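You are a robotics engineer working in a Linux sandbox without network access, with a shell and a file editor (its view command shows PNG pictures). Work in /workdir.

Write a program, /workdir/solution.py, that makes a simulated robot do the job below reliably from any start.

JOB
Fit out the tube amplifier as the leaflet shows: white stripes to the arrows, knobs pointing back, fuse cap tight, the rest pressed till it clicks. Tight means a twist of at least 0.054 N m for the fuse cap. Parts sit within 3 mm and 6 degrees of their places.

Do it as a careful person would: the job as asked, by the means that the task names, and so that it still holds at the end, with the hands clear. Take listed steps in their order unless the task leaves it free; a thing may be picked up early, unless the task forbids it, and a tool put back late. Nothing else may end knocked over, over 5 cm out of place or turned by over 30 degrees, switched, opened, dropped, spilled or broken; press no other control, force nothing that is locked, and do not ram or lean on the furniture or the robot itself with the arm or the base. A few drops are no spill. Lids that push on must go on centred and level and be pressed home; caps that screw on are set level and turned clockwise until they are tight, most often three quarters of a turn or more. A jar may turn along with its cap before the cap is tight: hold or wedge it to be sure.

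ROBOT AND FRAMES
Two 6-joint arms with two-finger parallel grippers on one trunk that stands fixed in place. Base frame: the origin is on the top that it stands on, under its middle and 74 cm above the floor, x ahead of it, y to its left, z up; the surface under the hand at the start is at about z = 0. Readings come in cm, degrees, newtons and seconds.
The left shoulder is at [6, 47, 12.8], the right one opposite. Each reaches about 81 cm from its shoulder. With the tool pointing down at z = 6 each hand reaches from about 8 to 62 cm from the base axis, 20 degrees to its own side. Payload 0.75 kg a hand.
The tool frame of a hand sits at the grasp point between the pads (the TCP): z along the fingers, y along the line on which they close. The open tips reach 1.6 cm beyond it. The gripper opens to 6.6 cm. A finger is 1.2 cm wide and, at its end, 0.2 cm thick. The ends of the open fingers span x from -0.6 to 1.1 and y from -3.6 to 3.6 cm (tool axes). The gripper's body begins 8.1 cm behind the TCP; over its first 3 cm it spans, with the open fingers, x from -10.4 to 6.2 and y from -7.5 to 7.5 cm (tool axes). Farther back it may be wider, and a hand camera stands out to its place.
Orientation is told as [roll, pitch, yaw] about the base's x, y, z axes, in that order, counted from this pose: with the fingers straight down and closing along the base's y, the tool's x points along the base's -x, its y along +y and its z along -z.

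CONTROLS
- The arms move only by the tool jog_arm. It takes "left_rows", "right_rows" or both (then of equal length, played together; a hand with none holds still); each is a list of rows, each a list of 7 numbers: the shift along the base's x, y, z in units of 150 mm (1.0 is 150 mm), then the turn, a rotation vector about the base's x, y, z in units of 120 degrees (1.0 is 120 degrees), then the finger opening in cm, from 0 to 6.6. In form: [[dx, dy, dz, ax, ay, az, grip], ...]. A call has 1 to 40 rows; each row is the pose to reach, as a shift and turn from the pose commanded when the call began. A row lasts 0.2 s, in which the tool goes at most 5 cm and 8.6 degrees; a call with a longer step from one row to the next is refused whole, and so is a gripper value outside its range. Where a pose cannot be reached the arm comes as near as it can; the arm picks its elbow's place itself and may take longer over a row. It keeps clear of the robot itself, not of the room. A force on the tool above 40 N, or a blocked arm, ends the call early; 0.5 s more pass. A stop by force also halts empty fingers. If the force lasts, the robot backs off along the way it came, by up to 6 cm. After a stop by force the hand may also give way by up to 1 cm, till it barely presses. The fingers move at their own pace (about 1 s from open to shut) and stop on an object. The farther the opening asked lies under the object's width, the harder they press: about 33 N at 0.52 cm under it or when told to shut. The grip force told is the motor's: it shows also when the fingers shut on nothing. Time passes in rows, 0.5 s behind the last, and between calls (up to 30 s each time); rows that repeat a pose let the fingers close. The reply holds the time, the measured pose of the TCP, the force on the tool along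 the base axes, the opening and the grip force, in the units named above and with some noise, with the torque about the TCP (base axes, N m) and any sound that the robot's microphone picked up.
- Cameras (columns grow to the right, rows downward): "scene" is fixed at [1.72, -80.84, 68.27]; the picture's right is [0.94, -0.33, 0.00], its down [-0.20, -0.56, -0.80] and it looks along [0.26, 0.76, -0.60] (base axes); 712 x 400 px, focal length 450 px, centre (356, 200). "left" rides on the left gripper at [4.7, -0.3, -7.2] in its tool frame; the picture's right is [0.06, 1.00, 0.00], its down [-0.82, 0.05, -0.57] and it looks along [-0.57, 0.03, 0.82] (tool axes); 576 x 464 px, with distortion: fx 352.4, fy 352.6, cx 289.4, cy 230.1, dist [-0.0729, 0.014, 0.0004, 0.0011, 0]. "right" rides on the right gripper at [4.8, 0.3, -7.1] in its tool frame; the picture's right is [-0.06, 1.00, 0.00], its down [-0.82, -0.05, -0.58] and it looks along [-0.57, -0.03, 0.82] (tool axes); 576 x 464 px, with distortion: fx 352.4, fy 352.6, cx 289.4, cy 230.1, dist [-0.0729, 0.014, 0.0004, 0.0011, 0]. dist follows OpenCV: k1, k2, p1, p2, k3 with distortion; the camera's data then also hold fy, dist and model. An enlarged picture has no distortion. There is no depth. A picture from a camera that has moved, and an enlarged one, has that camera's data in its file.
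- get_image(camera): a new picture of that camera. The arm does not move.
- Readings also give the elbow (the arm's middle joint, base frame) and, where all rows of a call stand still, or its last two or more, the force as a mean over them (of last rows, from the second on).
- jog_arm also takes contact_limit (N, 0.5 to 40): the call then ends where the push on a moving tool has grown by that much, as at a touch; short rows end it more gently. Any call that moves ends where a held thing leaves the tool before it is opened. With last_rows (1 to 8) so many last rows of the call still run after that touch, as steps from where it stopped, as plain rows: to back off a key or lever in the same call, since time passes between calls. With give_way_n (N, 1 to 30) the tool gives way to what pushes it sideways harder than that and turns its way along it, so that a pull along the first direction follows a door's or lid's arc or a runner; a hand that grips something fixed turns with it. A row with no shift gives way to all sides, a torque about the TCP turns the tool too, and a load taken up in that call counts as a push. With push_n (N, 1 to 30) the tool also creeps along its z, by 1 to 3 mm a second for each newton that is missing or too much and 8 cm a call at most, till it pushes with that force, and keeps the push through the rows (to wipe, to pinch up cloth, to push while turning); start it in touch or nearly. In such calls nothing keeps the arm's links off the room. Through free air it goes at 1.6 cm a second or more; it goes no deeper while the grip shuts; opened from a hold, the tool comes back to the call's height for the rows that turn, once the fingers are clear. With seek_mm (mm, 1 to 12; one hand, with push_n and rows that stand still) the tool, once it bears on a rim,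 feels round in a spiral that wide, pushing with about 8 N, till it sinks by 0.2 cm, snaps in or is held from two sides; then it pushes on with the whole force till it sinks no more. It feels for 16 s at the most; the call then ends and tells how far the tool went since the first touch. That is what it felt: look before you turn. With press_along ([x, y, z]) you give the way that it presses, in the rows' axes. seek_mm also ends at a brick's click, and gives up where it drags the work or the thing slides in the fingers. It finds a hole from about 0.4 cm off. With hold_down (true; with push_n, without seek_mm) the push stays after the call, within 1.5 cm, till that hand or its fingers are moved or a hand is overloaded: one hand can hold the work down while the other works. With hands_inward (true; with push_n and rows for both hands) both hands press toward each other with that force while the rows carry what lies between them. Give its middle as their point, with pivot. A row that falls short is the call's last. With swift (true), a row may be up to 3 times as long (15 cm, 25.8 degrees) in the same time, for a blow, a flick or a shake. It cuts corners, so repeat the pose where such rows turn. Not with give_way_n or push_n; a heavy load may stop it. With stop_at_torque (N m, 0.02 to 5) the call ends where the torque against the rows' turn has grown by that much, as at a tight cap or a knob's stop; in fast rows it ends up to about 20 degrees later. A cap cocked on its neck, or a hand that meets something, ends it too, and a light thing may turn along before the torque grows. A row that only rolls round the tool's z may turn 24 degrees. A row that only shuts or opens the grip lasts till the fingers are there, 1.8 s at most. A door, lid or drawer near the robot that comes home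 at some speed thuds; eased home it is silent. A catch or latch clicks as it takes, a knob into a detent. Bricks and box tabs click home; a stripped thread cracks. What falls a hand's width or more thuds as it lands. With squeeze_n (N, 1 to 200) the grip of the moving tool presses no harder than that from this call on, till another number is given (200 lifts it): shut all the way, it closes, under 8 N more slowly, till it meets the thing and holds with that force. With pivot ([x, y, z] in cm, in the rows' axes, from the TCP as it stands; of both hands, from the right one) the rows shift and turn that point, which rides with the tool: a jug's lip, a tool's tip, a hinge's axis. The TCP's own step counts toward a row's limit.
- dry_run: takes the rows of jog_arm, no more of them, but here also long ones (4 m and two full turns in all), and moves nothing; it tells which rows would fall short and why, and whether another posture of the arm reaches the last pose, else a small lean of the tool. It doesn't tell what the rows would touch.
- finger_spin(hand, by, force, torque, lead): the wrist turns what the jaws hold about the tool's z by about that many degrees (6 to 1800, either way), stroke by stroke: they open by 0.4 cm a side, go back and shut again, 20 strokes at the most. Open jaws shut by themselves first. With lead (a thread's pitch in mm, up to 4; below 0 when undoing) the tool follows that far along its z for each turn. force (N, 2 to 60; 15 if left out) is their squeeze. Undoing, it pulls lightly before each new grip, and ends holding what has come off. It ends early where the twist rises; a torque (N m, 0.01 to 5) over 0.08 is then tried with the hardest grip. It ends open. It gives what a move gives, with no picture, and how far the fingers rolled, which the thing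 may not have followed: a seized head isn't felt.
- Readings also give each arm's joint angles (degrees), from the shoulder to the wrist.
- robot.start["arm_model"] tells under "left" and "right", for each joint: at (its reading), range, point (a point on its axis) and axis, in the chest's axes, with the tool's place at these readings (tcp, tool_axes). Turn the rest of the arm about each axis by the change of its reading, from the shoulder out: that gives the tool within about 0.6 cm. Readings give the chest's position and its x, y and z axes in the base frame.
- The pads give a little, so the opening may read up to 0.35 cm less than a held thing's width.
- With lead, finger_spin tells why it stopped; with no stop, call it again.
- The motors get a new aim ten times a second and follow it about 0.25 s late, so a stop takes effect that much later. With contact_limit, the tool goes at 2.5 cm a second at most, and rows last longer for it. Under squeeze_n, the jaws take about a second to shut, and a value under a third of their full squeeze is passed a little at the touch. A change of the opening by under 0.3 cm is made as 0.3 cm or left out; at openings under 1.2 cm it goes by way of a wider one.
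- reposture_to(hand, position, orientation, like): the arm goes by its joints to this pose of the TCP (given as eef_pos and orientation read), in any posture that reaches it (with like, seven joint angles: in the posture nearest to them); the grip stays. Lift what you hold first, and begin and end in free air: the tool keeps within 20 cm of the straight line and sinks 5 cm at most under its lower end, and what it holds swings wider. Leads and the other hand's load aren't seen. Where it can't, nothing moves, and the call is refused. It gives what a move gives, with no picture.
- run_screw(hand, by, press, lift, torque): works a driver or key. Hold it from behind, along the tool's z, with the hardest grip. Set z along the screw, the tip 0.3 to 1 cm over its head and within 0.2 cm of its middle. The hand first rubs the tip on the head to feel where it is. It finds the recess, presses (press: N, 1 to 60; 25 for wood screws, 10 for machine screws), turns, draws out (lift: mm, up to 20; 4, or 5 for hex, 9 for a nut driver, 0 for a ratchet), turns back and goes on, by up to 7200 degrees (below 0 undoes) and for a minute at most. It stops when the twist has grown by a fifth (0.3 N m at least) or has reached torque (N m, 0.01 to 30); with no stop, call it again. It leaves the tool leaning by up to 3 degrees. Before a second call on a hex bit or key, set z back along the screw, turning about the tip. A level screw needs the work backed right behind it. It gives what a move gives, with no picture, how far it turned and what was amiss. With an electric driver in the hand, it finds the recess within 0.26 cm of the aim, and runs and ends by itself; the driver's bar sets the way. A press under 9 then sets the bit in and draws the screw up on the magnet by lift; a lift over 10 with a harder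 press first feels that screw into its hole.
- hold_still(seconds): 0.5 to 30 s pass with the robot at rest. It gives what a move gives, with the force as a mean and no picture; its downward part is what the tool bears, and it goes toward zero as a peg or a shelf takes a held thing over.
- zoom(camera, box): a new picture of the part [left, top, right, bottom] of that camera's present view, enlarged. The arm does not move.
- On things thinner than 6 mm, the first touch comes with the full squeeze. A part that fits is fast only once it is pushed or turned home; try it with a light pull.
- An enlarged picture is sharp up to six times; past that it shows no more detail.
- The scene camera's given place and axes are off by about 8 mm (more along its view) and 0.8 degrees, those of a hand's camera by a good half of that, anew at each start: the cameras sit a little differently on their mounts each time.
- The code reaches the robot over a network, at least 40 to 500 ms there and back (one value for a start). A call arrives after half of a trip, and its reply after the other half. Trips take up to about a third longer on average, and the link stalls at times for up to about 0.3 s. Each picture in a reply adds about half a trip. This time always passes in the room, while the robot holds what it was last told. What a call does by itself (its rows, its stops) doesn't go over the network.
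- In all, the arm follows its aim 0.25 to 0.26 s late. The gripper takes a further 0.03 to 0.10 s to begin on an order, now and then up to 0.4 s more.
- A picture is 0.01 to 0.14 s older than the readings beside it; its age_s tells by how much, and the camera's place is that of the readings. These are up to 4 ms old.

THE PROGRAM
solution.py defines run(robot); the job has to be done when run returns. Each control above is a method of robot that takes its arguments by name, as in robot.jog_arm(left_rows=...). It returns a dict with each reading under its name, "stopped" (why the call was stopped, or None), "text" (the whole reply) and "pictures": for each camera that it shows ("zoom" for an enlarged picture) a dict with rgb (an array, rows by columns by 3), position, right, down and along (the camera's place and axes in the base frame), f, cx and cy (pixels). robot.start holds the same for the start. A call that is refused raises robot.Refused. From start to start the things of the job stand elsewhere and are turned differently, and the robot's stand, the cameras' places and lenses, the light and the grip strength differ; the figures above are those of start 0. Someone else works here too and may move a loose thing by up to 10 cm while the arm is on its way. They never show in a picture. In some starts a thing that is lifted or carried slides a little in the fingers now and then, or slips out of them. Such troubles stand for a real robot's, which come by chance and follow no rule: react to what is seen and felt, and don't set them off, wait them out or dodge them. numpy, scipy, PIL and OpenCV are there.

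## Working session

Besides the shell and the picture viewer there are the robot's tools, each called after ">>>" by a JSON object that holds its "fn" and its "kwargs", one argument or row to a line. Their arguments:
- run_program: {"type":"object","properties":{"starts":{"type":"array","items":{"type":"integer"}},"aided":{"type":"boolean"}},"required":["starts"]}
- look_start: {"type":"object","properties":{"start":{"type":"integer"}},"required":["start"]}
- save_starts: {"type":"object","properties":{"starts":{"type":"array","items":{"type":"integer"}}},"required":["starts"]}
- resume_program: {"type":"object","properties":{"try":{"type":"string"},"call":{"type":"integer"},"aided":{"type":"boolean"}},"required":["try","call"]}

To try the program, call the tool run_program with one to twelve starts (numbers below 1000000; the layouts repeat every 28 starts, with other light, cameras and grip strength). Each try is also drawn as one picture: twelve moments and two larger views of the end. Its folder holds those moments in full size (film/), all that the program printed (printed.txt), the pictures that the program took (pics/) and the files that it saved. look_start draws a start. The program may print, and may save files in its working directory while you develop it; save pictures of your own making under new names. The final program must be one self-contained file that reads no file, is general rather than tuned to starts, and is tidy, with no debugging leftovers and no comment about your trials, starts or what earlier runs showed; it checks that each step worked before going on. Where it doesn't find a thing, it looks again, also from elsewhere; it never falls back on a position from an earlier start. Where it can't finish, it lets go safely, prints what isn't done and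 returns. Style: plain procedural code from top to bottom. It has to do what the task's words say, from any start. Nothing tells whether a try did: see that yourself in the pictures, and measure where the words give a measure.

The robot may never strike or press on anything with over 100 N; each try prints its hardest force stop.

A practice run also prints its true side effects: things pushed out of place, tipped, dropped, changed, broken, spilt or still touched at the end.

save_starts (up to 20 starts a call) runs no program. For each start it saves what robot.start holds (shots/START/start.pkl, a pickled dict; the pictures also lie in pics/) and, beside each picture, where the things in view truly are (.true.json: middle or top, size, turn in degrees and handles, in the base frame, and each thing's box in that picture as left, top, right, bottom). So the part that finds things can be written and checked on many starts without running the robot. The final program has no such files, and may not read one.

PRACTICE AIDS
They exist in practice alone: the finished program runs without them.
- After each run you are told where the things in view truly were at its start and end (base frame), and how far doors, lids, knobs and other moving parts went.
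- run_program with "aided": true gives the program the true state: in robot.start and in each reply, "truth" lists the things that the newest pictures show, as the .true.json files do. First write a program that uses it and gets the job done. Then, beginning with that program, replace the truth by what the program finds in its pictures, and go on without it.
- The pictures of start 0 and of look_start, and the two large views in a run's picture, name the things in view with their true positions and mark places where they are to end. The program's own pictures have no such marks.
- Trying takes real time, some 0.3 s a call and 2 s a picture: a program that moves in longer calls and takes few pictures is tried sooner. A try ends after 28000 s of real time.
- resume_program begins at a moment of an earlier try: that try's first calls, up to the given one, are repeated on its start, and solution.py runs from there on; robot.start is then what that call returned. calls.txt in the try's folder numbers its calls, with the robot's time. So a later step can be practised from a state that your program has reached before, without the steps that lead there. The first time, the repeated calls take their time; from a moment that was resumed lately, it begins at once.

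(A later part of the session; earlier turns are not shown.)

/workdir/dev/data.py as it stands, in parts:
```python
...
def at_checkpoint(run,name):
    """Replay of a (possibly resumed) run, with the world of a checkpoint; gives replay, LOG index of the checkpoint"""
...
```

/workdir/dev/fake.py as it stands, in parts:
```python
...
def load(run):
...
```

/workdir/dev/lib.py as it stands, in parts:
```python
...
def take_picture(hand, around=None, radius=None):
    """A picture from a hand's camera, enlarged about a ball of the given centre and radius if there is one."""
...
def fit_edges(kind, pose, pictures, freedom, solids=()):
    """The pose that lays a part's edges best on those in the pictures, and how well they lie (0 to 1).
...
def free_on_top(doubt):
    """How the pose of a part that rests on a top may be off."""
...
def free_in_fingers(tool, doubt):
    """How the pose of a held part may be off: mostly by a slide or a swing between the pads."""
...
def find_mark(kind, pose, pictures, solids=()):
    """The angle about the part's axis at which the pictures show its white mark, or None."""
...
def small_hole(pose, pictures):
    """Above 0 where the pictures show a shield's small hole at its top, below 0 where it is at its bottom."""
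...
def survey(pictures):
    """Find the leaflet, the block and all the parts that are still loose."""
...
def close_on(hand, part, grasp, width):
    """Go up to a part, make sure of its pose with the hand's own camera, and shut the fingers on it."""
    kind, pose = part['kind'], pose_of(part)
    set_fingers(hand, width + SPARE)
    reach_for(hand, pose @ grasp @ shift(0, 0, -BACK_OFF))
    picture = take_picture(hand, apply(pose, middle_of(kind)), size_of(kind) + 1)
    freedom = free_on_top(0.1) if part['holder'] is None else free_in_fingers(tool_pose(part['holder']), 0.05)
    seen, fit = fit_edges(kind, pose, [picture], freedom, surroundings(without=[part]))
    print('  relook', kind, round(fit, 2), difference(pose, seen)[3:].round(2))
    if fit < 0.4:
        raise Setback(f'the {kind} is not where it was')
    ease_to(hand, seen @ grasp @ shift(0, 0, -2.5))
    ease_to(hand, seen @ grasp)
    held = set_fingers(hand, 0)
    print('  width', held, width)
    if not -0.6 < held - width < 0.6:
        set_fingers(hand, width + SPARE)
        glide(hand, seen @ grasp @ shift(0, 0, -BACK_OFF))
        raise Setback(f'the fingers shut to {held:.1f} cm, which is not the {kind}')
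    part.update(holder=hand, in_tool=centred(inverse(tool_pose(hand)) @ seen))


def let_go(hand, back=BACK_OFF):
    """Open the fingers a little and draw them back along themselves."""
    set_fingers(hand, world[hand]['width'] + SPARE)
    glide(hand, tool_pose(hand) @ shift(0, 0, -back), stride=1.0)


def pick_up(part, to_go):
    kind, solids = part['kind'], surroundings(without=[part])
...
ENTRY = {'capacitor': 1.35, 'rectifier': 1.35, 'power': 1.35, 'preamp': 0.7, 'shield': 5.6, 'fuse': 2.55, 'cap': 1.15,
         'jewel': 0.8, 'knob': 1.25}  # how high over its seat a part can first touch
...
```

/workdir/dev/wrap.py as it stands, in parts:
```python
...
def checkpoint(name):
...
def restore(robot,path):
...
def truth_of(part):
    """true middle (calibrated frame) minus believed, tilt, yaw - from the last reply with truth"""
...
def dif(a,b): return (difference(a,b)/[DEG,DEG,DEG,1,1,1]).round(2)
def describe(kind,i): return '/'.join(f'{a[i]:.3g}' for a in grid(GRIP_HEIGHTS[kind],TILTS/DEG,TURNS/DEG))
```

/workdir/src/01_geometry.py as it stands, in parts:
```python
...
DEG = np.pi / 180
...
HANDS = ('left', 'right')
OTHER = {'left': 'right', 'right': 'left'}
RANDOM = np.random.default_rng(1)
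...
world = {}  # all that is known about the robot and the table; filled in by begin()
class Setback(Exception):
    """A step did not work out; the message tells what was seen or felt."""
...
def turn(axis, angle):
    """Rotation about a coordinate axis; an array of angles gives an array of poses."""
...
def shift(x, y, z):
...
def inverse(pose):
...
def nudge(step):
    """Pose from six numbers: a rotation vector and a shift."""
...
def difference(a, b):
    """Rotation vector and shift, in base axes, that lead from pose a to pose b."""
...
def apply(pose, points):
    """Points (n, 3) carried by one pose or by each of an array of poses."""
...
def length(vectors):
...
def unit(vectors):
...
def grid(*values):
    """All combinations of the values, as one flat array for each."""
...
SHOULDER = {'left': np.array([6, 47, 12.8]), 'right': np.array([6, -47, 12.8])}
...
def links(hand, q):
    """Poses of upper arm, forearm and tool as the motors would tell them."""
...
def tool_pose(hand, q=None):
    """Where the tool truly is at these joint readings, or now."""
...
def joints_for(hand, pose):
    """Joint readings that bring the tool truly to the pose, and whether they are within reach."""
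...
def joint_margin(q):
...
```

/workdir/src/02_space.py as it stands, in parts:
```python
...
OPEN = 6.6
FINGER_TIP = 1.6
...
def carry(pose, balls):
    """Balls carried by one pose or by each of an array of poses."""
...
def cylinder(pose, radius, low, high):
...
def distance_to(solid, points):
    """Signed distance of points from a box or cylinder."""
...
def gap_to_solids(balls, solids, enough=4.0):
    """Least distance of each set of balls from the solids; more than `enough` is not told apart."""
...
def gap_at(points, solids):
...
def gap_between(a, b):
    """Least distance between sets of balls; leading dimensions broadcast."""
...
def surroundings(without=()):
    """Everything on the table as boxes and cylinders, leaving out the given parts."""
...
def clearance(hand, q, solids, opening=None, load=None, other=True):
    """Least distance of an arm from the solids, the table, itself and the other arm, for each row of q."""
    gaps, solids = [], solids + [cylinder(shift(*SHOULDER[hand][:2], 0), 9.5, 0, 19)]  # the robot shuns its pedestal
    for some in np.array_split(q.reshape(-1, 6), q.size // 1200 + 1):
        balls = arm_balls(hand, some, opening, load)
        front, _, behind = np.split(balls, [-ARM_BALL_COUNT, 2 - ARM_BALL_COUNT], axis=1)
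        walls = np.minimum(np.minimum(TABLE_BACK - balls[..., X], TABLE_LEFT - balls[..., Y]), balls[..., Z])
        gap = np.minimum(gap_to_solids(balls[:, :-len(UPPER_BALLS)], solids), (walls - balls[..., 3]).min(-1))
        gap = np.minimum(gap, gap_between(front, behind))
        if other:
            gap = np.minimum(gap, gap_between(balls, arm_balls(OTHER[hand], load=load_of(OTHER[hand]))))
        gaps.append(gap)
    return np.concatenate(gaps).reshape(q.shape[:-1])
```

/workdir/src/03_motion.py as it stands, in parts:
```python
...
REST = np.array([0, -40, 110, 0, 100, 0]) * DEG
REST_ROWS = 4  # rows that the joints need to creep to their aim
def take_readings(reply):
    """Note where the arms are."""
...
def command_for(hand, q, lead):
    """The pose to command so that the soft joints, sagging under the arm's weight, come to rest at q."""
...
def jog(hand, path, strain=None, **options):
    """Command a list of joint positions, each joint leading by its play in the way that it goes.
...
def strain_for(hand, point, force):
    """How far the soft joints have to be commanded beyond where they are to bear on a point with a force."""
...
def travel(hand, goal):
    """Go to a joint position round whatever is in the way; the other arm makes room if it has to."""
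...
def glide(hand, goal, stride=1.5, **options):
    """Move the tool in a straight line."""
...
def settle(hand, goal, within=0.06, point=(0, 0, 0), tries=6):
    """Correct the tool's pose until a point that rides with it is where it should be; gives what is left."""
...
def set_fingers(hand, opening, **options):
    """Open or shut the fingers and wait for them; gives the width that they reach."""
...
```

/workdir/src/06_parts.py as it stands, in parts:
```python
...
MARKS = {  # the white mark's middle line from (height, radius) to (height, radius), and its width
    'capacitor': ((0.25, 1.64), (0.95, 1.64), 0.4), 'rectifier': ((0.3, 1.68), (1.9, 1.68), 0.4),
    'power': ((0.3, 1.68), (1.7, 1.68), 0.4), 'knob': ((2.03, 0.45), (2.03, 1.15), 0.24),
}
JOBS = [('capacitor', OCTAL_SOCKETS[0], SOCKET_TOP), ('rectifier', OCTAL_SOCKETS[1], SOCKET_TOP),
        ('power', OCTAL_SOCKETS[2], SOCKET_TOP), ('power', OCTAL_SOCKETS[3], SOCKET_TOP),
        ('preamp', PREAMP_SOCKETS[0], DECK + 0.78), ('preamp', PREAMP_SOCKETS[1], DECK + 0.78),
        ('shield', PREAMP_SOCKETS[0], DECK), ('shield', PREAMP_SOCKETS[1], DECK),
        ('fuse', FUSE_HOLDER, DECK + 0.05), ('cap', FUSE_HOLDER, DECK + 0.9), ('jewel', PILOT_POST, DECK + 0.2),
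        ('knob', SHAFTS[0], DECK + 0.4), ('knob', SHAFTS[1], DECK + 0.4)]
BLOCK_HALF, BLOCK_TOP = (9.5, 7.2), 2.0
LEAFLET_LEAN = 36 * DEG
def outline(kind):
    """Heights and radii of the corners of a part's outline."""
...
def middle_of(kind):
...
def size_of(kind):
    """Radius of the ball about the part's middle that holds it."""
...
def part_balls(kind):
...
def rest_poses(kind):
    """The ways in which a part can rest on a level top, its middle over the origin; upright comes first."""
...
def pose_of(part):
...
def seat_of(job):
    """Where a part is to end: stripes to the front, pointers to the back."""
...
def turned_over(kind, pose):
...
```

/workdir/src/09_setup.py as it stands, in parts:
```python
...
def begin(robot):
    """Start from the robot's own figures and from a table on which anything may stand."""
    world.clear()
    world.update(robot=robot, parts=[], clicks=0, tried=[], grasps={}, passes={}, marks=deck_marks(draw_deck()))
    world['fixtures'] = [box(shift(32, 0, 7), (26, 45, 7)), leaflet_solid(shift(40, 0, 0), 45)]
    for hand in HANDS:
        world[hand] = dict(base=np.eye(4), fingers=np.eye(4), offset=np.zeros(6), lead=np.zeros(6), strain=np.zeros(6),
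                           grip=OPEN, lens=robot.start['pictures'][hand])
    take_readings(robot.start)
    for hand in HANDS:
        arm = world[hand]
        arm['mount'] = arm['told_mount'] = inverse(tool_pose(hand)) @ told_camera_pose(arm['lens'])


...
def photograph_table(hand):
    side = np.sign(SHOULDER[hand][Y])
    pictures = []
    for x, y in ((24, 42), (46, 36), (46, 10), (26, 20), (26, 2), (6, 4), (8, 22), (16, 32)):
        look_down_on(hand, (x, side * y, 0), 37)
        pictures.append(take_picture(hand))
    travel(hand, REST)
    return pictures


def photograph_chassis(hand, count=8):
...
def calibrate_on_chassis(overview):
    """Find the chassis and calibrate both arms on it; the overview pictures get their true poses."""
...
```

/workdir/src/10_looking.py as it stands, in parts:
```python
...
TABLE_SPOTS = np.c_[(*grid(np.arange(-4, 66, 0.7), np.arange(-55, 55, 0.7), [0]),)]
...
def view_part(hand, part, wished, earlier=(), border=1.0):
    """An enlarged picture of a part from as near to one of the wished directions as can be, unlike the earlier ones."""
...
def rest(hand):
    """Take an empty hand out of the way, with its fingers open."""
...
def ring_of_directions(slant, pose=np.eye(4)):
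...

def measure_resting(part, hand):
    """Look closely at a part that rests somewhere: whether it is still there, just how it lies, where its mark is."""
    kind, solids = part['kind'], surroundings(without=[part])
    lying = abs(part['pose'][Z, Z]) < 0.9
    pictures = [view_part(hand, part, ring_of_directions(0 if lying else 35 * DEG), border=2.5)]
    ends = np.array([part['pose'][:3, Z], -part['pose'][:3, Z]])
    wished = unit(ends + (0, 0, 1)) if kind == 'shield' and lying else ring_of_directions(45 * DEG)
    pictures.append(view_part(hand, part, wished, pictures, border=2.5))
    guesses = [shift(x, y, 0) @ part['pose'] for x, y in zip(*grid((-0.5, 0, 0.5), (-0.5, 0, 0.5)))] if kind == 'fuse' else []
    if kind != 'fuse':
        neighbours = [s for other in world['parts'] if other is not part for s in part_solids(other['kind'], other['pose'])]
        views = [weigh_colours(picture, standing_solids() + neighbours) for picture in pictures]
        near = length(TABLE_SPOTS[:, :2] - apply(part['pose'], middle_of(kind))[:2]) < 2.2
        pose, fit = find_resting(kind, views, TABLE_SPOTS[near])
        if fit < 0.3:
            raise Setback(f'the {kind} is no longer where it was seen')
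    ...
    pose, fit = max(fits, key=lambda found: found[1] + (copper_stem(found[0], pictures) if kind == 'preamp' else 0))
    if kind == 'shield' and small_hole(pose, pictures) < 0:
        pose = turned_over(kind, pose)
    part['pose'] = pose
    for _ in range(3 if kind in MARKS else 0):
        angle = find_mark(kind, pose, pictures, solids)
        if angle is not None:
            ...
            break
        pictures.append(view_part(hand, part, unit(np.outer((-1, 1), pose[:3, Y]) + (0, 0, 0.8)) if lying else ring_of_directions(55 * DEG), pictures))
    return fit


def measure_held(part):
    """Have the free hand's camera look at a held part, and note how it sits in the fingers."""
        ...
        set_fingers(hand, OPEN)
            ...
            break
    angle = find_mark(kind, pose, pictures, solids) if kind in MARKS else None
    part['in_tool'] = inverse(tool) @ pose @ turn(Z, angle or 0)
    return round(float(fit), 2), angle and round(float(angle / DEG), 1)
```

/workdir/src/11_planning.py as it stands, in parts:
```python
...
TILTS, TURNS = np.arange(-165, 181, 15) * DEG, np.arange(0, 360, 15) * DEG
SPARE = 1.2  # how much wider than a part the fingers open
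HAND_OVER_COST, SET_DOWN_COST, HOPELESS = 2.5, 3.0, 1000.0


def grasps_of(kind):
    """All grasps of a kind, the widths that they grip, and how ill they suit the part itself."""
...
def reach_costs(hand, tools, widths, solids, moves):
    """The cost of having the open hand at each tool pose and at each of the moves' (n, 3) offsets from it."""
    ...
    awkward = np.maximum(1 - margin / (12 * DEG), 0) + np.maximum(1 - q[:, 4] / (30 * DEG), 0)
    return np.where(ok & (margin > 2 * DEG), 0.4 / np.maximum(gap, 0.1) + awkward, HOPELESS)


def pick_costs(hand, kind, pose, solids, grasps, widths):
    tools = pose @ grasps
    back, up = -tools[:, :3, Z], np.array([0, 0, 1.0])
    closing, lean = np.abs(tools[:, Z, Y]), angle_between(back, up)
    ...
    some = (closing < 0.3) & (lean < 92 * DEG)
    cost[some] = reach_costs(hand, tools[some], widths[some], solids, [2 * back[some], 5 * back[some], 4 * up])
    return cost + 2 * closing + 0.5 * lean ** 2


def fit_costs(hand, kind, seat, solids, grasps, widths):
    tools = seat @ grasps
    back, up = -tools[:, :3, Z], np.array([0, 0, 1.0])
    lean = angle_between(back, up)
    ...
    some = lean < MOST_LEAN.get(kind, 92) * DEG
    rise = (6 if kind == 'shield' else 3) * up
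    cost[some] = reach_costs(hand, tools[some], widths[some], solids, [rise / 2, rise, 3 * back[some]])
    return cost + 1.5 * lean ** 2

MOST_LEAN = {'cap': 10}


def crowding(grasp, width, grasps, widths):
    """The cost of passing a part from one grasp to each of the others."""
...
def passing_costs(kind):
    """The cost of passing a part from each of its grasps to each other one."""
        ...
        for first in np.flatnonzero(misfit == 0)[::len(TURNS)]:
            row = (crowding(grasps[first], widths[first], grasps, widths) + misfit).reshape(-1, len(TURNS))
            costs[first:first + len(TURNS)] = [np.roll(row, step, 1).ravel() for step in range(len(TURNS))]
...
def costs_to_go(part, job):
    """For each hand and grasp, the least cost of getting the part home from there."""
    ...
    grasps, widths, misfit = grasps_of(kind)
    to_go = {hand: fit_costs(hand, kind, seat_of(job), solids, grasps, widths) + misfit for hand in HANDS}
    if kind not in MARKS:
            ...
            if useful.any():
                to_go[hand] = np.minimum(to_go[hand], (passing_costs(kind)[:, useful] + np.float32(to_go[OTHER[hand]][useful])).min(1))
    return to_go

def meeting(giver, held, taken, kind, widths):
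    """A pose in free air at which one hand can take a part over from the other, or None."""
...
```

```bash
cd /workdir && python3 - <<'E'
def sub(f,a,b,n=1):
    s=open(f).read(); assert s.count(a)>=1,(f,a); open(f,'w').write(s.replace(a,b) if n==0 else s.replace(a,b,n))
g='src/11_planning.py'
sub(g,"HAND_OVER_COST, SET_DOWN_COST, HOPELESS = 2.5, 3.0, 1000.0","""MOST_LEAN = {'cap': 10}  # degrees from the vertical at which a hand may fit a part
HAND_OVER_COST, HOPELESS = 2.5, 1000.0
SET_DOWN_COST = {'cap': 6.0, 'jewel': 6.0, 'knob': 6.0}""")
sub(g,"MOST_LEAN = {'cap': 10}\n\n\n","")
sub(g,"""    return np.where(ok & (margin > 2 * DEG), 0.4 / np.maximum(gap, 0.1) + awkward, HOPELESS)""",
"""    for tried in world['tried']:
        awkward += 2 * np.exp(-np.square(difference(tried, tools) / np.repeat((0.6, 4), 3)).sum(-1))
    return np.where(ok & (margin > 2 * DEG), 0.4 / np.maximum(gap, 0.1) + 1.5 * awkward, HOPELESS)""")
sub(g,"def pick_costs(hand, kind, pose, solids, grasps, widths):\n    tools = pose @ grasps\n","def pick_costs(hand, tools, widths, solids):\n    \"\"\"The cost of taking a resting part up, or of setting one down, with each of the tool poses.\"\"\"\n")
sub(g,"def fit_costs(hand, kind, seat, solids, grasps, widths):\n    tools = seat @ grasps\n","def fit_costs(hand, kind, tools, widths, solids):\n    \"\"\"The cost of bringing a part home with each of the tool poses.\"\"\"\n")
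sub(g,"""    cost[some] = reach_costs(hand, tools[some], widths[some], solids, [2 * back[some], 5 * back[some], 4 * up])""",
"""    if some.any():
        cost[some] = reach_costs(hand, tools[some], widths[some], solids, [2 * back[some], BACK_OFF * back[some], 4 * up])""")
sub(g,"""    rise = (6 if kind == 'shield' else 3) * up
    cost[some] = reach_costs(hand, tools[some], widths[some], solids, [rise / 2, rise, 3 * back[some]])""",
"""    rise = (ENTRY[kind] + HOVER) * up
    if some.any():
        cost[some] = reach_costs(hand, tools[some], widths[some], solids, [rise / 2, rise, 3 * back[some]])""")
sub(g,"SPARE = 1.2  # how much wider than a part the fingers open\n","""SPARE = 1.2  # how much wider than a part the fingers open
BACK_OFF = 5.0  # from how far the fingers go straight up to a part
HOVER = 1.4  # how high over its first touch a part is measured
""")
sub(g,"row = (crowding(grasps[first], widths[first], grasps, widths) + misfit).reshape(-1, len(TURNS))","row = crowding(grasps[first], widths[first], grasps, widths).reshape(-1, len(TURNS))")
sub(g,"fit_costs(hand, kind, seat_of(job), solids, grasps, widths) + misfit","fit_costs(hand, kind, seat_of(job) @ grasps, widths, solids) + misfit")
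sub(g,"""                to_go[hand] = np.minimum(to_go[hand], (passing_costs(kind)[:, useful] + np.float32(to_go[OTHER[hand]][useful])).min(1))
""","""                passed = (passing_costs(kind)[:, useful] + np.float32(to_go[OTHER[hand]][useful])).min(1)
                to_go[hand] = np.minimum(to_go[hand], passed + misfit)
""")
g='src/06_parts.py'
sub(g,"BLOCK_HALF, BLOCK_TOP","""ENTRY = {'capacitor': 1.35, 'rectifier': 1.35, 'power': 1.35, 'preamp': 0.7, 'shield': 5.7, 'fuse': 2.0, 'cap': 1.15,
         'jewel': 0.8, 'knob': 1.15}  # how high over its seat a part can first touch
BLOCK_HALF, BLOCK_TOP""")
sub('src/09_setup.py',"clicks=0, tried=[], ","clicks=0, tried=[], ")
E
cat > src/12_handling.py <<'E'
# ---------------------------------------------------------------- handling

PADS = np.array([0, 0, 1.0])  # where the fingers bear on a part, in the tool frame


def centred(in_tool):
    """A part's pose in the tool frame once the pads have squared it up between them."""
    axis, spot = in_tool[:3, Z], apply(in_tool, (0, 0, apply(inverse(in_tool), PADS)[Z]))
    square = nudge(np.r_[np.cross(axis, unit(axis * (1, 0, 1))), 0, 0, 0])
    return shift(spot[X], 0, spot[Z]) @ square @ shift(*-spot) @ in_tool


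def reach_for(hand, pose):
    q = joints_for(hand, pose)[0]
    if joint_margin(q) < -3 * DEG:
        raise Setback(f'the {hand} arm does not reach there')
    travel(hand, q)


def ease_to(hand, goal, stride=0.8):
    """Go a short way in a straight line and settle there; meeting anything is a setback."""
    reply = glide(hand, goal, stride)
    if reply['stopped'] or settle(hand, goal, within=0.08, tries=3) > 0.4:
        raise Setback(f'the {hand} hand was held up on its way')


def close_on(hand, part, grasp, width):
    """Go up to a part, make sure of its pose with the hand's own camera, and shut the fingers on it."""
    kind, pose = part['kind'], pose_of(part)
    world['tried'].append(pose @ grasp)
    set_fingers(hand, width + SPARE)
    reach_for(hand, pose @ grasp @ shift(0, 0, -BACK_OFF))
    picture = take_picture(hand, apply(pose, middle_of(kind)), size_of(kind) + 1)
    pose = pose_of(part)
    freedom = free_on_top(0.1) if part['holder'] is None else free_in_fingers(tool_pose(part['holder']), 0.05)
    seen, fit = fit_edges(kind, pose, [picture], freedom, surroundings(without=[part]))
    print('  relook', round(fit, 2), difference(pose, seen)[3:].round(2))  # DEBUG
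    if fit < 0.4:
        raise Setback(f'the {kind} is not where it was')
    try:
        ease_to(hand, seen @ grasp @ shift(0, 0, -2.5))
        ease_to(hand, seen @ grasp)
        held = set_fingers(hand, 0)
        if not max(width - 0.6, width / 2) < held < width + 0.6:
            raise Setback(f'the fingers shut to {held:.1f} cm, which is not the {kind}')
    except Setback:
        set_fingers(hand, width + SPARE)
        glide(hand, seen @ grasp @ shift(0, 0, -BACK_OFF))
        raise
    part.update(holder=hand, width=held, in_tool=centred(inverse(tool_pose(hand)) @ seen))


def let_go(hand, back=BACK_OFF):
    """Open the fingers a little and draw them back along themselves."""
    set_fingers(hand, world[hand]['width'] + SPARE)
    glide(hand, tool_pose(hand) @ shift(0, 0, -back), stride=1.0)


def best_pick(kind, pose, solids, to_go):
    """The least cost of getting a resting part home, and the hand and the number of the grasp to begin with."""
    grasps, widths, misfit = grasps_of(kind)
    costs = np.array([pick_costs(hand, pose @ grasps, widths, solids)
                      + np.minimum(to_go[hand], misfit + SET_DOWN_COST.get(kind, 30)) for hand in HANDS])
    side, best = np.unravel_index(costs.argmin(), costs.shape)
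    return costs[side, best], HANDS[side], best


def pick_up(part, to_go):
    kind = part['kind']
    cost, hand, best = best_pick(kind, part['pose'], surroundings(without=[part]), to_go)
    if cost >= HOPELESS:
        raise Setback(f'there is no way to take the {kind}')
    print('  pick', hand, describe(kind, best), cost.round(1))  # DEBUG
    grasps, widths, _ = grasps_of(kind)
    rest(OTHER[hand])
    close_on(hand, part, grasps[best], widths[best])
    glide(hand, shift(0, 0, 4) @ tool_pose(hand), stride=0.8)


def set_down(part, to_go):
    """Lay a held part on a free spot of the table, so that it is easy to take anew."""
    kind, hand, solids, count = part['kind'], part['holder'], surroundings(), 4000
    spots = TABLE_SPOTS[(np.abs(TABLE_SPOTS[:, :2] - (28, 0)) < (22, 32)).all(1)]
    spots = spots[gap_at(spots + (0, 0, 1), solids) > min(size_of(kind) + 1.5, 3.9)]
    rests = rest_poses(kind)
    headings, spins = turn(Z, RANDOM.uniform(0, 2 * np.pi, (2, count)))
    poses = shift(*RANDOM.choice(spots, count).T) @ headings @ RANDOM.choice(rests, count) @ spins
    poses = poses[gap_to_solids(carry(poses, part_balls(kind)), solids) > 1.5]
    costs = pick_costs(hand, poses @ inverse(part['in_tool']), np.full(len(poses), part['width']), solids)
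    some = np.argsort(costs + 0.05 * np.abs(poses[:, Y, 3]) + RANDOM.uniform(0, 1, len(poses)))[:16]
    pose = poses[min(some, key=lambda i: costs[i] + min(best_pick(kind, poses[i], solids, to_go)[0], 100))]
    if costs[some].min() >= HOPELESS:
        raise Setback(f'there is no place to set the {kind} down')
    print('  set down', pose[:3, 3], pose[Z, Z].round(1))  # DEBUG
    rest(OTHER[hand])
    reach_for(hand, shift(0, 0, 4) @ pose @ inverse(part['in_tool']))
    measure_held(part)
    ease_to(hand, over(part, pose, 0.8))
    press(hand, over(part, pose, 0), apply(part['in_tool'], middle_of(kind)), 7)
    ease_off(hand)
    part.update(holder=None, pose=pose)
    let_go(hand)


def taking_costs(part, to_go):
    """The cost of getting a held part home through the other hand, for each grasp of that hand."""
    grasps, widths, _ = grasps_of(part['kind'])
    return crowding(inverse(part['in_tool']), part['width'], grasps, widths) + to_go[OTHER[part['holder']]]


def hand_over(part, to_go):
    """Pass a held part to the other hand; tells whether there was a way to."""
    kind, giver = part['kind'], part['holder']
    taker, (grasps, widths, _) = OTHER[giver], grasps_of(kind)
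    for measured in (False, True):
        costs = taking_costs(part, to_go)
        for best in np.argsort(costs)[:12]:
            place = meeting(giver, inverse(part['in_tool']), grasps[best], kind, (part['width'], widths[best]))
            if place is not None and costs[best] < HOPELESS:
                break
        else:
            return False
        rest(taker)
        reach_for(giver, place @ inverse(part['in_tool']))
        if not measured:
            measure_held(part)
    print('  pass', taker, describe(kind, best), costs[best].round(1), place[:3, 3].round())  # DEBUG
    close_on(taker, part, grasps[best], widths[best])
    let_go(giver, 6)
    rest(giver)
    return True


def best_seat(part, job):
    """The cost of fitting a held part as it is held, and its seat, turned to suit the arm where that is free."""
    kind = part['kind']
    seats = seat_of(job) @ turn(Z, np.zeros(1) if kind in MARKS else TURNS)
    costs = fit_costs(part['holder'], kind, seats @ inverse(part['in_tool']), np.full(len(seats), part['width']), surroundings())
    return costs.min(), seats[costs.argmin()]


def bring_over(part, job):
    """Get a part into a hand that can fit it and hold it, measured, over its seat; gives the seat."""
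    kind, to_go = part['kind'], costs_to_go(part, job)
    for _ in range(8):
        if part['holder'] is None:
            measure_resting(part)
            pick_up(part, to_go)
        cost, seat = best_seat(part, job)
        passing, setting_down = taking_costs(part, to_go).min(), SET_DOWN_COST.get(kind, 30)
        if cost < min(passing, setting_down):
            planned = over(part, seat, ENTRY[kind] + HOVER)
            print('  hover', part['holder'], cost.round(1), (joints_for(part['holder'], planned)[0] / DEG).round())  # DEBUG
            rest(OTHER[part['holder']])
            reach_for(part['holder'], planned)
            measure_held(part)
            change = difference(planned, over(part, seat, ENTRY[kind] + HOVER))
            if length(change[:3]) < 10 * DEG and length(change[3:]) < 0.8:
                return seat
        elif passing > setting_down or not hand_over(part, to_go):
            set_down(part, to_go)
    raise Setback(f'no grasp of the {kind} that would fit it has come about')


E
cat > src/13_seating.py <<'E'
# ---------------------------------------------------------------- seating

STANDS = {'capacitor': 0.85, 'rectifier': 0.85, 'power': 0.85, 'preamp': 0.4, 'shield': 3.0, 'jewel': 0.5,
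          'knob': 0.85}  # how high over its seat a part can be let go without toppling


def over(part, seat, height, aside=(0, 0)):
    """The tool pose that holds a part over its seat."""
    return shift(*aside, height) @ seat @ inverse(part['in_tool'])


def lower_end(part):
    return np.array([0, 0, outline(part['kind'])[0][0]])


def from_seat(part, seat):
    """How far the lower end of a part is from where it is to be."""
    return apply(pose_of(part), lower_end(part)) - apply(seat, lower_end(part))


def press(hand, home, point, most, until=-0.8):
    """Push a point of the tool straight down towards where a pose puts it; once it bears, it may slide sideways.

    It stops at a click, at the force `most` or at the height `until`, and leaves the push on.
    """
    arm, clicks = world[hand], world['clicks']
    trace = []  # DEBUG
    for _ in range(45):
        now = apply(tool_pose(hand), point)
        off, push = now - apply(home, point), arm['force'][Z]
        trace.append(f'{off[Z]:.2f}:{push:.0f}' + ('' if length(off[:2]) < 0.1 else f'({length(off[:2]):.2f})'))  # DEBUG
        if world['clicks'] > clicks or push > most or off[Z] < until:
            break
        step, more = np.clip((off[Z] - until) / 4, 0.25, 0.8), 0.0
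        if push > 4:
            home, step, more = shift(*off[:2], 0) @ home, 0.06, 2.5
        strain = arm['strain'] + strain_for(hand, now, np.array([0, 0, -more]))
        if jog(hand, [joints_for(hand, shift(0, 0, off[Z] - step) @ home)[0]] * REST_ROWS, strain)['stopped']:
            break
    print('  ', ' '.join(trace), 'CLICK' * (world['clicks'] > clicks))  # DEBUG


def ease_off(hand):
    jog(hand, [world[hand]['q']] * 2 * REST_ROWS)


def find_way_in(part, seat):
    """Dab a held part down at the likeliest spot not yet tried until it sinks in instead of landing on a rim."""
    hand, entry, end = part['holder'], ENTRY[part['kind']], apply(part['in_tool'], lower_end(part))
    spots = np.c_[(*grid(np.arange(-0.4, 0.41, 0.04), np.arange(-0.4, 0.41, 0.04)),)]
    caught = np.exp(-(length(spots[:, None] - spots) / 0.12) ** 2)
    belief = (1 + (length(spots) / 0.13) ** 2) ** -2
    for _ in range(12):
        aside = spots[(caught @ belief).argmax()]
        if settle(hand, over(part, seat, entry + 0.25, aside), 0.07, end, tries=4) > 0.4:
            raise Setback(f"the {part['kind']} is held up over its seat")
        press(hand, over(part, seat, 0, aside), end, 7 if part['kind'] == 'fuse' else 10, entry - 0.4)
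        off = from_seat(part, seat)
        print('     dab', aside, off)  # DEBUG
        if off[Z] < entry - 0.25:
            return
        belief = belief * (1 - 0.85 * np.exp(-(length(spots - off[:2]) / 0.12) ** 2))
        glide(hand, over(part, seat, entry + 0.25, off[:2]))
    raise Setback(f"the {part['kind']} does not find its way in")


def push_in(part, seat, most, until=-0.8):
    """Go on down with a part that has found its way in."""
    home = over(part, seat, 0, from_seat(part, seat)[:2])
    press(part['holder'], home, apply(part['in_tool'], lower_end(part)), most, until)
    ease_off(part['holder'])


def leave(part):
    """Let go of a part where it is in its seat."""
    hand = part['holder']
    part.update(holder=None, pose=pose_of(part))
    let_go(hand, 3)
    return hand


def press_on_top(part):
    """Press a part that stands loose in its seat home with the fingertips."""
    kind = part['kind']
    opening = {'shield': 1.7, 'jewel': 0}.get(kind, 0.8)
    heights, radii = outline(kind)
    top = apply(part['pose'], (0, 0, heights[radii >= opening / 2].max()))
    tilt, azimuth = grid(np.arange(-45, 46, 15) * DEG, TURNS)
    corner = np.c_[0.1 - 0.55 * np.sign(tilt), 0 * tilt, np.full(len(tilt), FINGER_TIP)]
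    tools = shift(*top) @ turn(Z, azimuth) @ turn(Y, np.pi + tilt) @ shift(*-corner.T)
    rises = [np.array([0, 0, rise]) for rise in (-0.5, 3.0)]
    costs = np.array([reach_costs(hand, tools, 0 * tilt + opening, surroundings(without=[part]), rises) + 4 * tilt ** 2 for hand in HANDS])
    side, best = np.unravel_index(costs.argmin(), costs.shape)
    if costs[side, best] >= HOPELESS:
        raise Setback(f'there is no way to press on the {kind}')
    hand = HANDS[side]
    world['tried'].append(tools[best])
    print('  top', hand, round(tilt[best] / DEG), costs[side, best].round(1))  # DEBUG
    rest(OTHER[hand])
    reach_for(hand, shift(0, 0, 3) @ tools[best])
    set_fingers(hand, opening)
    ease_to(hand, shift(0, 0, 0.7) @ tools[best])
    press(hand, tools[best], corner[best], 37, -1.3)
    ease_off(hand)
    glide(hand, shift(0, 0, 3) @ tools[best])


def press_home(part, seat):
    """Push a part in till it clicks; if it binds or slides in the fingers, let go and press on its top."""
    kind, clicks = part['kind'], world['clicks']
    find_way_in(part, seat)
    if world['clicks'] == clicks:
        push_in(part, seat, 29)
    if world['clicks'] == clicks:
        measure_held(part)
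        off = from_seat(part, seat)
        print('  no click at', off)  # DEBUG
        if off[Z] > STANDS[kind] or length(off[:2]) > 0.4:
            raise Setback(f'the {kind} stops {off[Z]:.1f} cm over its seat')
    ease_off(part['holder'])
    leave(part)
    for _ in range(3):
        if world['clicks'] == clicks:
            measure_standing(part, seat)
            press_on_top(part)
    if world['clicks'] == clicks:
        raise Setback(f'the {kind} does not click')


def drop_in(part, seat):
    find_way_in(part, seat)
    push_in(part, seat, 6, 0.15)
    if from_seat(part, seat)[Z] > 0.8:
        raise Setback(f"the {part['kind']} sticks on its way in")
    leave(part)


E
python3 - <<'E'
def sub(f,a,b,n=1):
    s=open(f).read(); assert s.count(a)>=1,(f,a); open(f,'w').write(s.replace(a,b) if n==0 else s.replace(a,b,n))
g='/workdir/src/10_looking.py'
sub(g,"""def measure_resting(part, hand):
    \"\"\"Look closely at a part that rests somewhere: whether it is still there, just how it lies, where its mark is.\"\"\"
    kind, solids = part['kind'], surroundings(without=[part])
""","""def nearest_hand(part):
    \"\"\"The hand on whose side a part is, once the other one is out of its way.\"\"\"
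    hand = 'left' if part['pose'][Y, 3] > 0 else 'right'
    rest(OTHER[hand])
    if world[hand]['grip'] < OPEN:
        rest(hand)
    return hand


def measure_resting(part):
    \"\"\"Look closely at a part that rests somewhere: whether it is still there, just how it lies, where its mark is.\"\"\"
    kind, solids, hand = part['kind'], surroundings(without=[part]), nearest_hand(part)
""")
sub(g,"""    if kind == 'shield' and small_hole(pose, pictures) < 0:
        pose = turned_over(kind, pose)
    part['pose'] = pose
""","""    if fit < 0.45:
        raise Setback(f'the {kind} is no longer where it was seen')
    for _ in range(2 if kind == 'shield' else 0):
        if abs(small_hole(pose, pictures)) < 0.03:
            pictures.append(view_part(hand, part, unit(ends + (0, 0, 0.7)), border=2.5))
    if kind == 'shield' and small_hole(pose, pictures) < 0:
        pose = turned_over(kind, pose)
    part['pose'] = pose
    print('  rest fit', round(fit, 2), truth_of(part))  # DEBUG
""")
sub(g,"""ring_of_directions(55 * DEG), pictures))
    return fit
""","""ring_of_directions(55 * DEG), pictures))
""")
sub(g,"""    angle = find_mark(kind, pose, pictures, solids) if kind in MARKS else None
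    part['in_tool'] = inverse(tool) @ pose @ turn(Z, angle or 0)
    return round(float(fit), 2), angle and round(float(angle / DEG), 1)
""","""    if fit < 0.4:
        raise Setback(f'the {kind} is not to be made out in the fingers')
    angle = find_mark(kind, pose, pictures, solids) if kind in MARKS else None
    before = pose_of(part)  # DEBUG
    part['in_tool'] = inverse(tool) @ pose @ turn(Z, angle or 0)
    print('  held', round(fit, 2), angle and round(angle / DEG, 1), dif(before, pose), truth_of(part))  # DEBUG


def measure_standing(part, seat):
    \"\"\"Look at a part that has been left in its seat, and note how high and how upright it stands.\"\"\"
    kind, solids, hand = part['kind'], surroundings(without=[part]), nearest_hand(part)
    pictures = []
    for _ in range(2):
        pictures.append(view_part(hand, part, ring_of_directions((45 if kind == 'knob' else 65) * DEG), pictures))
    pose, fit = fit_edges(kind, part['pose'], pictures, np.diag([2 * DEG, 2 * DEG, 0, 0.1, 0.1, 0.3]), solids)
    if fit < 0.4:
        raise Setback(f'the {kind} is not to be seen in its seat')
    part['pose'] = pose @ turn(Z, kind in MARKS and find_mark(kind, pose, pictures, solids) or 0)
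    print('  stands', round(fit, 2), dif(seat, part['pose']), truth_of(part))  # DEBUG
""")
E
cat > dev/e11.py <<'E'
def trial(n):
    job=JOBS[n]; kind=job[0]; print('==',n,kind); world['tried']=[]
    part=[p for p in world['parts'] if p['kind']==kind and not p['fitted']][0]
    seat=bring_over(part,job); checkpoint(f'hover{n}')
    return part,seat
def experiment(robot):
    restore(robot,'029_start0/cp_job9.pkl')
    part,seat=trial(9)
    find_way_in(part,seat); push_in(part,seat,8)
    take_picture(OTHER[part['holder']],apply(seat,middle_of('cap')),3); print(truth_of(part))
    checkpoint('capon')
E
dev/build.sh dev/e11.py
```

```text
2037 solution.py
```

>>> {"fn": "resume_program", "kwargs": {
  "try": "029_start0",
  "call": 464,
  "aided": true
}}

```text
start 0: the program ran to its end; ended at 1023 s after 18 calls; force stops 2, the hardest at 56 N; side effects: none; picture: runs/030_start0/film.png
truly, at the start (base frame, cm): amplifier chassis middle [26.2, -7.9, 5.9], turned -90.0 degrees; filter capacitor middle [3.2, 14.8, 1.8], turned 171.0 degrees; brown-based rectifier tube middle [29.6, 37.3, 2.1], turned -75.0 degrees; black-based power tube middle [44.5, 12.7, 1.6], turned 1.0 degrees; black-based power tube middle [43.8, -3.6, 1.6], turned -173.0 degrees; small preamp tube middle [23.8, 42.3, 1.0], turned 7.0 degrees; small preamp tube middle [42.8, 29.4, 1.0], turned 47.0 degrees; tube shield middle [27.4, -33.0, 1.4], turned 84.0 degrees; tube shield middle [37.3, -44.6, 1.4], turned -74.0 degrees; fuse cap middle [18.7, -37.1, 1.4], turned 50.0 degrees; pilot lamp jewel middle [4.3, -12.3, 0.9], turned 55.0 degrees; pointer knob middle [41.9, -19.4, 1.0], turned 128.0 degrees; pointer knob middle [17.4, -30.4, 1.0], turned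 -108.0 degrees; drilled tube block middle [29.0, 24.5, 1.0], turned -90.0 degrees; amplifier leaflet middle [59.9, -2.6, 13.3], turned -89.0 degrees
truly, at the end (base frame, cm): amplifier chassis middle [26.2, -7.9, 5.9], turned -90.0 degrees; glass fuse middle [19.3, -19.1, 6.8], turned 17.0 degrees; filter capacitor middle [3.2, 14.8, 1.8], turned 171.0 degrees; brown-based rectifier tube middle [29.6, 37.3, 2.1], turned -75.0 degrees; black-based power tube middle [44.5, 12.7, 1.6], turned 1.0 degrees; black-based power tube middle [43.8, -3.6, 1.6], turned -173.0 degrees; small preamp tube middle [23.8, 42.3, 1.0], turned 7.0 degrees; tube shield middle [27.4, -33.0, 1.4], turned 84.0 degrees; tube shield middle [26.0, 4.9, 8.2], turned -149.0 degrees; fuse cap middle [18.7, -37.1, 1.4], turned 50.0 degrees; pilot lamp jewel middle [19.3, -11.9, 6.3], turned 82.0 degrees; pointer knob middle [19.6, 3.6, 6.6], turned -92.0 degrees; pointer knob middle [18.3, -28.0, 1.0], turned -131.0 degrees; drilled tube block middle [29.0, 24.5, 1.0], turned -90.0 degrees
== 9 cap
  rest fit 0.74 [-0.18  0.09  0.03] t0 y50
  pick right 2.1/0/75 0.6
  relook 0.8 [-0.03  0.03 -0.02]
  [13 jog_arm] None right hand out of reach, approached as far as the arm can: row 3 (row 3: the arm would meet the robot's body; short by 0.3 cm and 0.0 degrees)
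  [14 jog_arm] None right hand out of reach, approached as far as the arm can: row 1 (row 1: the arm would meet the robot's body; short by 1.0 cm and 0.0 degrees)
  [15 jog_arm] None right hand out of reach, approached as far as the arm can: row 1 (row 1: the arm would meet the robot's body; short by 0.9 cm and 0.0 degrees)
  [16 jog_arm] None right hand out of reach, approached as far as the arm can: row 1 (row 1: the arm would meet the robot's body; short by 0.9 cm and 0.0 degrees)
Traceback (most recent call last):
  File "solution.py", line 2000, in run
    try: _main(Proxy(robot))
         ~~~~~^^^^^^^^^^^^^^
  File "solution.py", line 1966, in experiment
    part,seat=trial(9)
              ~~~~~^^^
  File "solution.py", line 1962, in trial
    seat=bring_over(part,job); checkpoint(f'hover{n}')
  File "solution.py", line 1805, in bring_over
    pick_up(part, to_go)
    ~~~~~~~^^^^^^^^^^^^^
  File "solution.py", line 1733, in pick_up
    close_on(hand, part, grasps[best], widths[best])
    ~~~~~~~~^^^^^^^^^^^^^^^^^^^^^^^^^^^^^^^^^^^^^^^^
  File "solution.py", line 1699, in close_on
    ease_to(hand, seen @ grasp)
    ~~~~~~~^^^^^^^^^^^^^^^^^^^^
  File "solution.py", line 1681, in ease_to
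    raise Setback(f'the {hand} hand was held up on its way')
<run_path>.Setback: the right hand was held up on its way

calls 19 cpu 3
```

```bash
cd /workdir && cat > dev/t39.py <<'E'
from data import *
r,i=at_checkpoint('029_start0','job9')
for run,i in (('029_start0',129),('029_start0',205),('030_start0',15)):
    L,W,N=load('/workdir/runs/'+run); take_readings(L[i][2]); h='left' if 'left_rows' in L[i][1] else 'right'
    u,f,t=links(h,world[h]['q']); print(h,(world[h]['q']/DEG).round(1),'tcp',t[:3,3],'w',world[h]['width'])
    for z in (0,-4,-8,-12,-16,-20):
        p=apply(t,(0,0,z))-SHOULDER[h]; print('   ',z,'r %.1f z %.1f'%(length(p[:2]),p[2]+12.8))
    print('   tool x',t[:3,0],'z',t[:3,2],' to shoulder in tool',apply(inverse(t),SHOULDER[h]),apply(inverse(t),SHOULDER[h]*[1,1,0]))
E
cd dev && OMP_NUM_THREADS=1 python3 t39.py
```

```text
left [-62.4  -9.9 151.7  42.2  80.6 -46.3] tcp [22.25 44.45  8.2 ] w 6.6
    0 r 16.4 z 8.2
    -4 r 15.8 z 10.5
    -8 r 15.7 z 12.8
    -12 r 16.3 z 15.2
    -16 r 17.6 z 17.5
    -20 r 19.3 z 19.8
   tool x [-0.81  0.56  0.18] z [ 0.37  0.73 -0.58]  to shoulder in tool [15.43 -2.75 -6.79] [ 13.08 -12.9    0.64]
right [ 38.4 -26.3 152.   -2.8  54.8 115.1] tcp [ 19.2  -37.56   4.85] w 3.46
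    0 r 16.2 z 4.8
    -4 r 16.3 z 8.8
    -8 r 16.3 z 12.8
    -12 r 16.3 z 16.8
    -16 r 16.4 z 20.8
    -20 r 16.4 z 24.8
   tool x [-0.26  0.97 -0.04] z [ 0.02 -0.04 -1.  ]  to shoulder in tool [ -6.04 -15.13  -7.82] [ -5.53 -15.22   4.97]
right [ 39.7 -25.  153.6  -2.7  51.2 -34.3] tcp [ 18.98 -37.17   3.85] w 3.5
    0 r 16.3 z 3.9
    -4 r 16.3 z 7.8
    -8 r 16.2 z 11.8
    -12 r 16.2 z 15.8
    -16 r 16.2 z 19.8
    -20 r 16.2 z 23.8
   tool x [-0.25 -0.97  0.02] z [ 0.03 -0.02 -1.  ]  to shoulder in tool [12.88  9.86 -9.06] [12.66 10.28  3.73]
```

```bash
cd /workdir && cat > dev/e12.py <<'E'
import re
def experiment(robot):
    begin(robot); travel('left',REST); h='right'; out=[]
    def probe(tag,centre,az,z,tilt,yaw):
        d=np.array([np.cos(az*DEG),np.sin(az*DEG),0]); now=command_for(h,world[h]['q'],0)
        R=turn(Z,az*DEG)@turn(Y,np.pi+tilt*DEG)@turn(Z,yaw*DEG)
        rs=np.arange(27,1,-.7); T=shift(*(np.r_[centre,z]+rs[:,None]*d).T)@R
        st=difference(now,T); rows=np.c_[st[:,3:]/15,st[:,:3]/(120*DEG),np.full(len(st),3.5)]
        try: t=robot.dry_run(right_rows=rows.tolist())['text']
        except robot.Refused: return
        m=re.search(r'row (\d+): ([^;]*);',t)
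        if not out: print(t[:300])
        out.append(1)
        if m:
            k=int(m.group(1))-1; hub=apply(T[k],(0,0,-12))-np.r_[centre,0]
            print(tag,f'az{az} z{z} t{tilt} y{yaw}: r{rs[k]:.1f} hub r{length(hub[:2]):.1f} z{hub[2]:.0f}',m.group(2)[-22:])
        else: print(tag,az,z,tilt,yaw,'free')
    for z in (2,8,14,22):
        for tilt in (0,30,-30): probe('ped',(6,-47),50,z,tilt,0)
    probe('ped',(6,-47),50,2,60,0); probe('ped',(6,-47),50,2,0,90)
    for az in (-30,-90):
        for z in (2,12):
            for tilt,yaw in ((0,0),(0,90),(30,0),(-30,0)): probe('trunk',(0,0),az,z,tilt,yaw)
E
dev/build.sh dev/e12.py
```

```text
2049 solution.py
```

>>> {"fn": "run_program", "kwargs": {
  "starts": [0],
  "aided": true
}}

```text
start 0: the program ran to its end; ended at 12 s after 33 calls; force stops 0; side effects: none; picture: runs/031_start0/film.png
truly, at the start (base frame, cm): amplifier chassis middle [26.2, -7.9, 5.9], turned -90.0 degrees; filter capacitor middle [3.2, 14.8, 1.8], turned 171.0 degrees; brown-based rectifier tube middle [29.6, 37.3, 2.1], turned -75.0 degrees; black-based power tube middle [44.5, 12.7, 1.6], turned 1.0 degrees; black-based power tube middle [43.8, -3.6, 1.6], turned -173.0 degrees; small preamp tube middle [23.8, 42.3, 1.0], turned 7.0 degrees; small preamp tube middle [42.8, 29.4, 1.0], turned 47.0 degrees; tube shield middle [27.4, -33.0, 1.4], turned 84.0 degrees; tube shield middle [37.3, -44.6, 1.4], turned -74.0 degrees; fuse cap middle [18.7, -37.1, 1.4], turned 50.0 degrees; pilot lamp jewel middle [4.3, -12.3, 0.9], turned 55.0 degrees; pointer knob middle [41.9, -19.4, 1.0], turned 128.0 degrees; pointer knob middle [17.4, -30.4, 1.0], turned -108.0 degrees; drilled tube block middle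 [29.0, 24.5, 1.0], turned -90.0 degrees; amplifier leaflet middle [59.9, -2.6, 13.3], turned -89.0 degrees
truly, at the end (base frame, cm): amplifier chassis middle [26.2, -7.9, 5.9], turned -90.0 degrees; filter capacitor middle [3.2, 14.8, 1.8], turned 171.0 degrees; brown-based rectifier tube middle [29.6, 37.3, 2.1], turned -75.0 degrees; black-based power tube middle [44.5, 12.7, 1.6], turned 1.0 degrees; black-based power tube middle [43.8, -3.6, 1.6], turned -173.0 degrees; small preamp tube middle [23.8, 42.3, 1.0], turned 7.0 degrees; small preamp tube middle [42.8, 29.4, 1.0], turned 47.0 degrees; tube shield middle [27.4, -33.0, 1.4], turned 84.0 degrees; tube shield middle [37.3, -44.6, 1.4], turned -74.0 degrees; fuse cap middle [18.7, -37.1, 1.4], turned 50.0 degrees; pilot lamp jewel middle [4.3, -12.3, 0.9], turned 55.0 degrees; pointer knob middle [41.9, -19.4, 1.0], turned 128.0 degrees; pointer knob middle [17.4, -30.4, 1.0], turned -108.0 degrees; amplifier leaflet middle [59.9, -2.6, 13.3], turned -89.0 degrees; drilled tube block middle [29.0, 24.5, 1.0], turned -90.0 degrees
right hand would fall short: row 21, 22, 23, 24, 25, 26, 27, 28, 29, 30, 31, 32, 33, 34, 35, 36, 37, 38 (row 21: the arm would meet the robot's body; short by 0.9 cm and 0.0 degrees; no clear posture reaches the last pose from here)
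ped az50 z2 t0 y0: r13.0 hub r13.0 z14  meet the robot's body
ped az50 z2 t30 y0: r11.6 hub r17.6 z12  meet the robot's body
ped az50 z2 t-30 y0: r20.7 hub r14.7 z12  meet the robot's body
ped az50 z8 t0 y0: r11.6 hub r11.6 z20  meet the robot's body
ped az50 z8 t30 y0: r12.3 hub r18.3 z18  meet the robot's body
ped az50 z8 t-30 y0: r13.7 hub r7.7 z18  meet the robot's body
ped az50 z14 t0 y0: r4.6 hub r4.6 z26  meet the robot's body
ped az50 z14 t30 y0: r5.3 hub r11.3 z24  meet the robot's body
ped az50 z14 t-30 y0: r6.7 hub r0.7 z24  meet the robot's body
ped 50 22 0 0 free
ped 50 22 30 0 free
ped az50 z22 t-30 y0: r1.8 hub r4.2 z32  meet the robot's body
ped az50 z2 t60 y0: r10.9 hub r21.3 z8  meet the robot's body
ped az50 z2 t0 y90: r17.2 hub r17.2 z14  meet the robot's body
trunk az-30 z2 t0 y0: r8.1 hub r8.1 z14  meet the robot's body
trunk az-30 z2 t0 y90: r27.0 hub r27.0 z14 (1 is at the shoulder)
trunk az-30 z2 t30 y0: r4.6 hub r10.6 z12  meet the robot's body
trunk az-30 z2 t-30 y0: r12.3 hub r6.3 z12  meet the robot's body
trunk az-30 z12 t0 y0: r3.9 hub r3.9 z24  meet the robot's body
trunk az-30 z12 t0 y90: r27.0 hub r27.0 z24 (1 is at the shoulder)
trunk -30 12 30 0 free
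trunk az-30 z12 t-30 y0: r8.8 hub r2.8 z22  meet the robot's body
trunk az-90 z2 t0 y0: r27.0 hub r27.0 z14 (1 is at the shoulder)
trunk az-90 z2 t0 y90: r10.2 hub r10.2 z14  meet the robot's body
trunk az-90 z2 t30 y0: r27.0 hub r33.0 z12  meet the robot's body
trunk az-90 z2 t-30 y0: r27.0 hub r21.0 z12 (1 is at the shoulder)
trunk az-90 z12 t0 y0: r27.0 hub r27.0 z24 (1 is at the shoulder)
trunk az-90 z12 t0 y90: r8.1 hub r8.1 z24  meet the robot's body
trunk az-90 z12 t30 y0: r27.0 hub r33.0 z22 (1 is at the shoulder)
trunk az-90 z12 t-30 y0: r27.0 hub r21.0 z22 (1 is at the shoulder)
calls 34 cpu 0
```

```bash
cd /workdir && python3 - <<'E'
def sub(f,a,b,n=1):
    s=open(f).read(); assert s.count(a)>=1,(f,a); open(f,'w').write(s.replace(a,b) if n==0 else s.replace(a,b,n))
g='src/02_space.py'
sub(g,"""    gaps, solids = [], solids + [cylinder(shift(*SHOULDER[hand][:2], 0), 9.5, 0, 19)]  # the robot shuns its pedestal
""","""    gaps, pedestal = [], cylinder(shift(*SHOULDER[hand][:2], 0), 18, 0, 20)  # the robot keeps its hand out of this
""")
sub(g,"""        gap = np.minimum(gap, gap_between(front, behind))
""","""        gap = np.minimum(gap, gap_between(front, behind))
        gap = np.minimum(gap, distance_to(pedestal, apply(tool_pose(hand, some), (0, 0, -12))))
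""")
E
cat > src/14_job.py <<'E'
# ---------------------------------------------------------------- the job

def choose_part(kind):
    """Of the loose parts of a kind, the one that is held or else the easiest to take."""
    loose = [part for part in world['parts'] if part['kind'] == kind and not part['fitted']]
    if not loose:
        raise Setback(f'no loose {kind} is to be seen')
    anywhere = {hand: 0 for hand in HANDS}
    return min(loose, key=lambda part: -1 if part['holder'] else best_pick(kind, part['pose'], surroundings([part]), anywhere)[0])


def do_job(job):
    """Fetch a part, fit it and make sure that it is home."""
    part = choose_part(job[0])
    seat = bring_over(part, job)
    checkpoint(f'hover{JOBS.index(job)}')  # DEBUG
    {'fuse': drop_in, 'cap': screw_on}.get(job[0], press_home)(part, seat)
    part['pose'] = seat
    measure_standing(part, seat)
    part.update(pose=seat, fitted=True)


def recover():
    """After a setback: carry on with a part that is still held, else take stock of the table anew."""
    for hand in HANDS:
        ease_off(hand)
    if all(part['holder'] is None for part in world['parts']):
        for hand in HANDS:
            rest(hand)
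        survey(photograph_table('left') + photograph_table('right'))


def run(robot):
    begin(robot)
    overview = photograph_table('left') + photograph_table('right')
    survey(calibrate_on_chassis(overview))
    for job in JOBS:
        world['tried'] = []
        checkpoint(f'job{JOBS.index(job)}')  # DEBUG
        for attempt in range(4):
            print('==', JOBS.index(job), job[0])  # DEBUG
            try:
                if attempt:
                    recover()
                do_job(job)
                break
            except Setback as setback:
                print(f'{job[0]}: {setback}')
        else:
            return
    for hand in HANDS:
        rest(hand)
E
cat >> src/13_seating.py <<'E'
def screw_on(part, seat):
    find_way_in(part, seat)
    push_in(part, seat, 8)
    checkpoint('capon')  # DEBUG
    raise SystemExit


E
grep -n "survey\|overview" dev/e5.py; dev/build.sh -
```

```text
6:    survey(ov)
8:    checkpoint('surveyed')
2086 solution.py
```

```bash
cd /workdir && python3 - <<'E'
def sub(f,a,b,n=1):
    s=open(f).read(); assert s.count(a)>=1,(f,a); open(f,'w').write(s.replace(a,b) if n==0 else s.replace(a,b,n))
sub('src/14_job.py',"    survey(calibrate_on_chassis(overview))\n","    calibrate_on_chassis(overview)\n    survey(overview)\n")
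sub('src/09_setup.py',"px')\n    return pictures\n","px')\n")
sub('src/13_seating.py',"raise SystemExit","raise KeyError")
E
dev/build.sh -
```

```text
2086 solution.py
```

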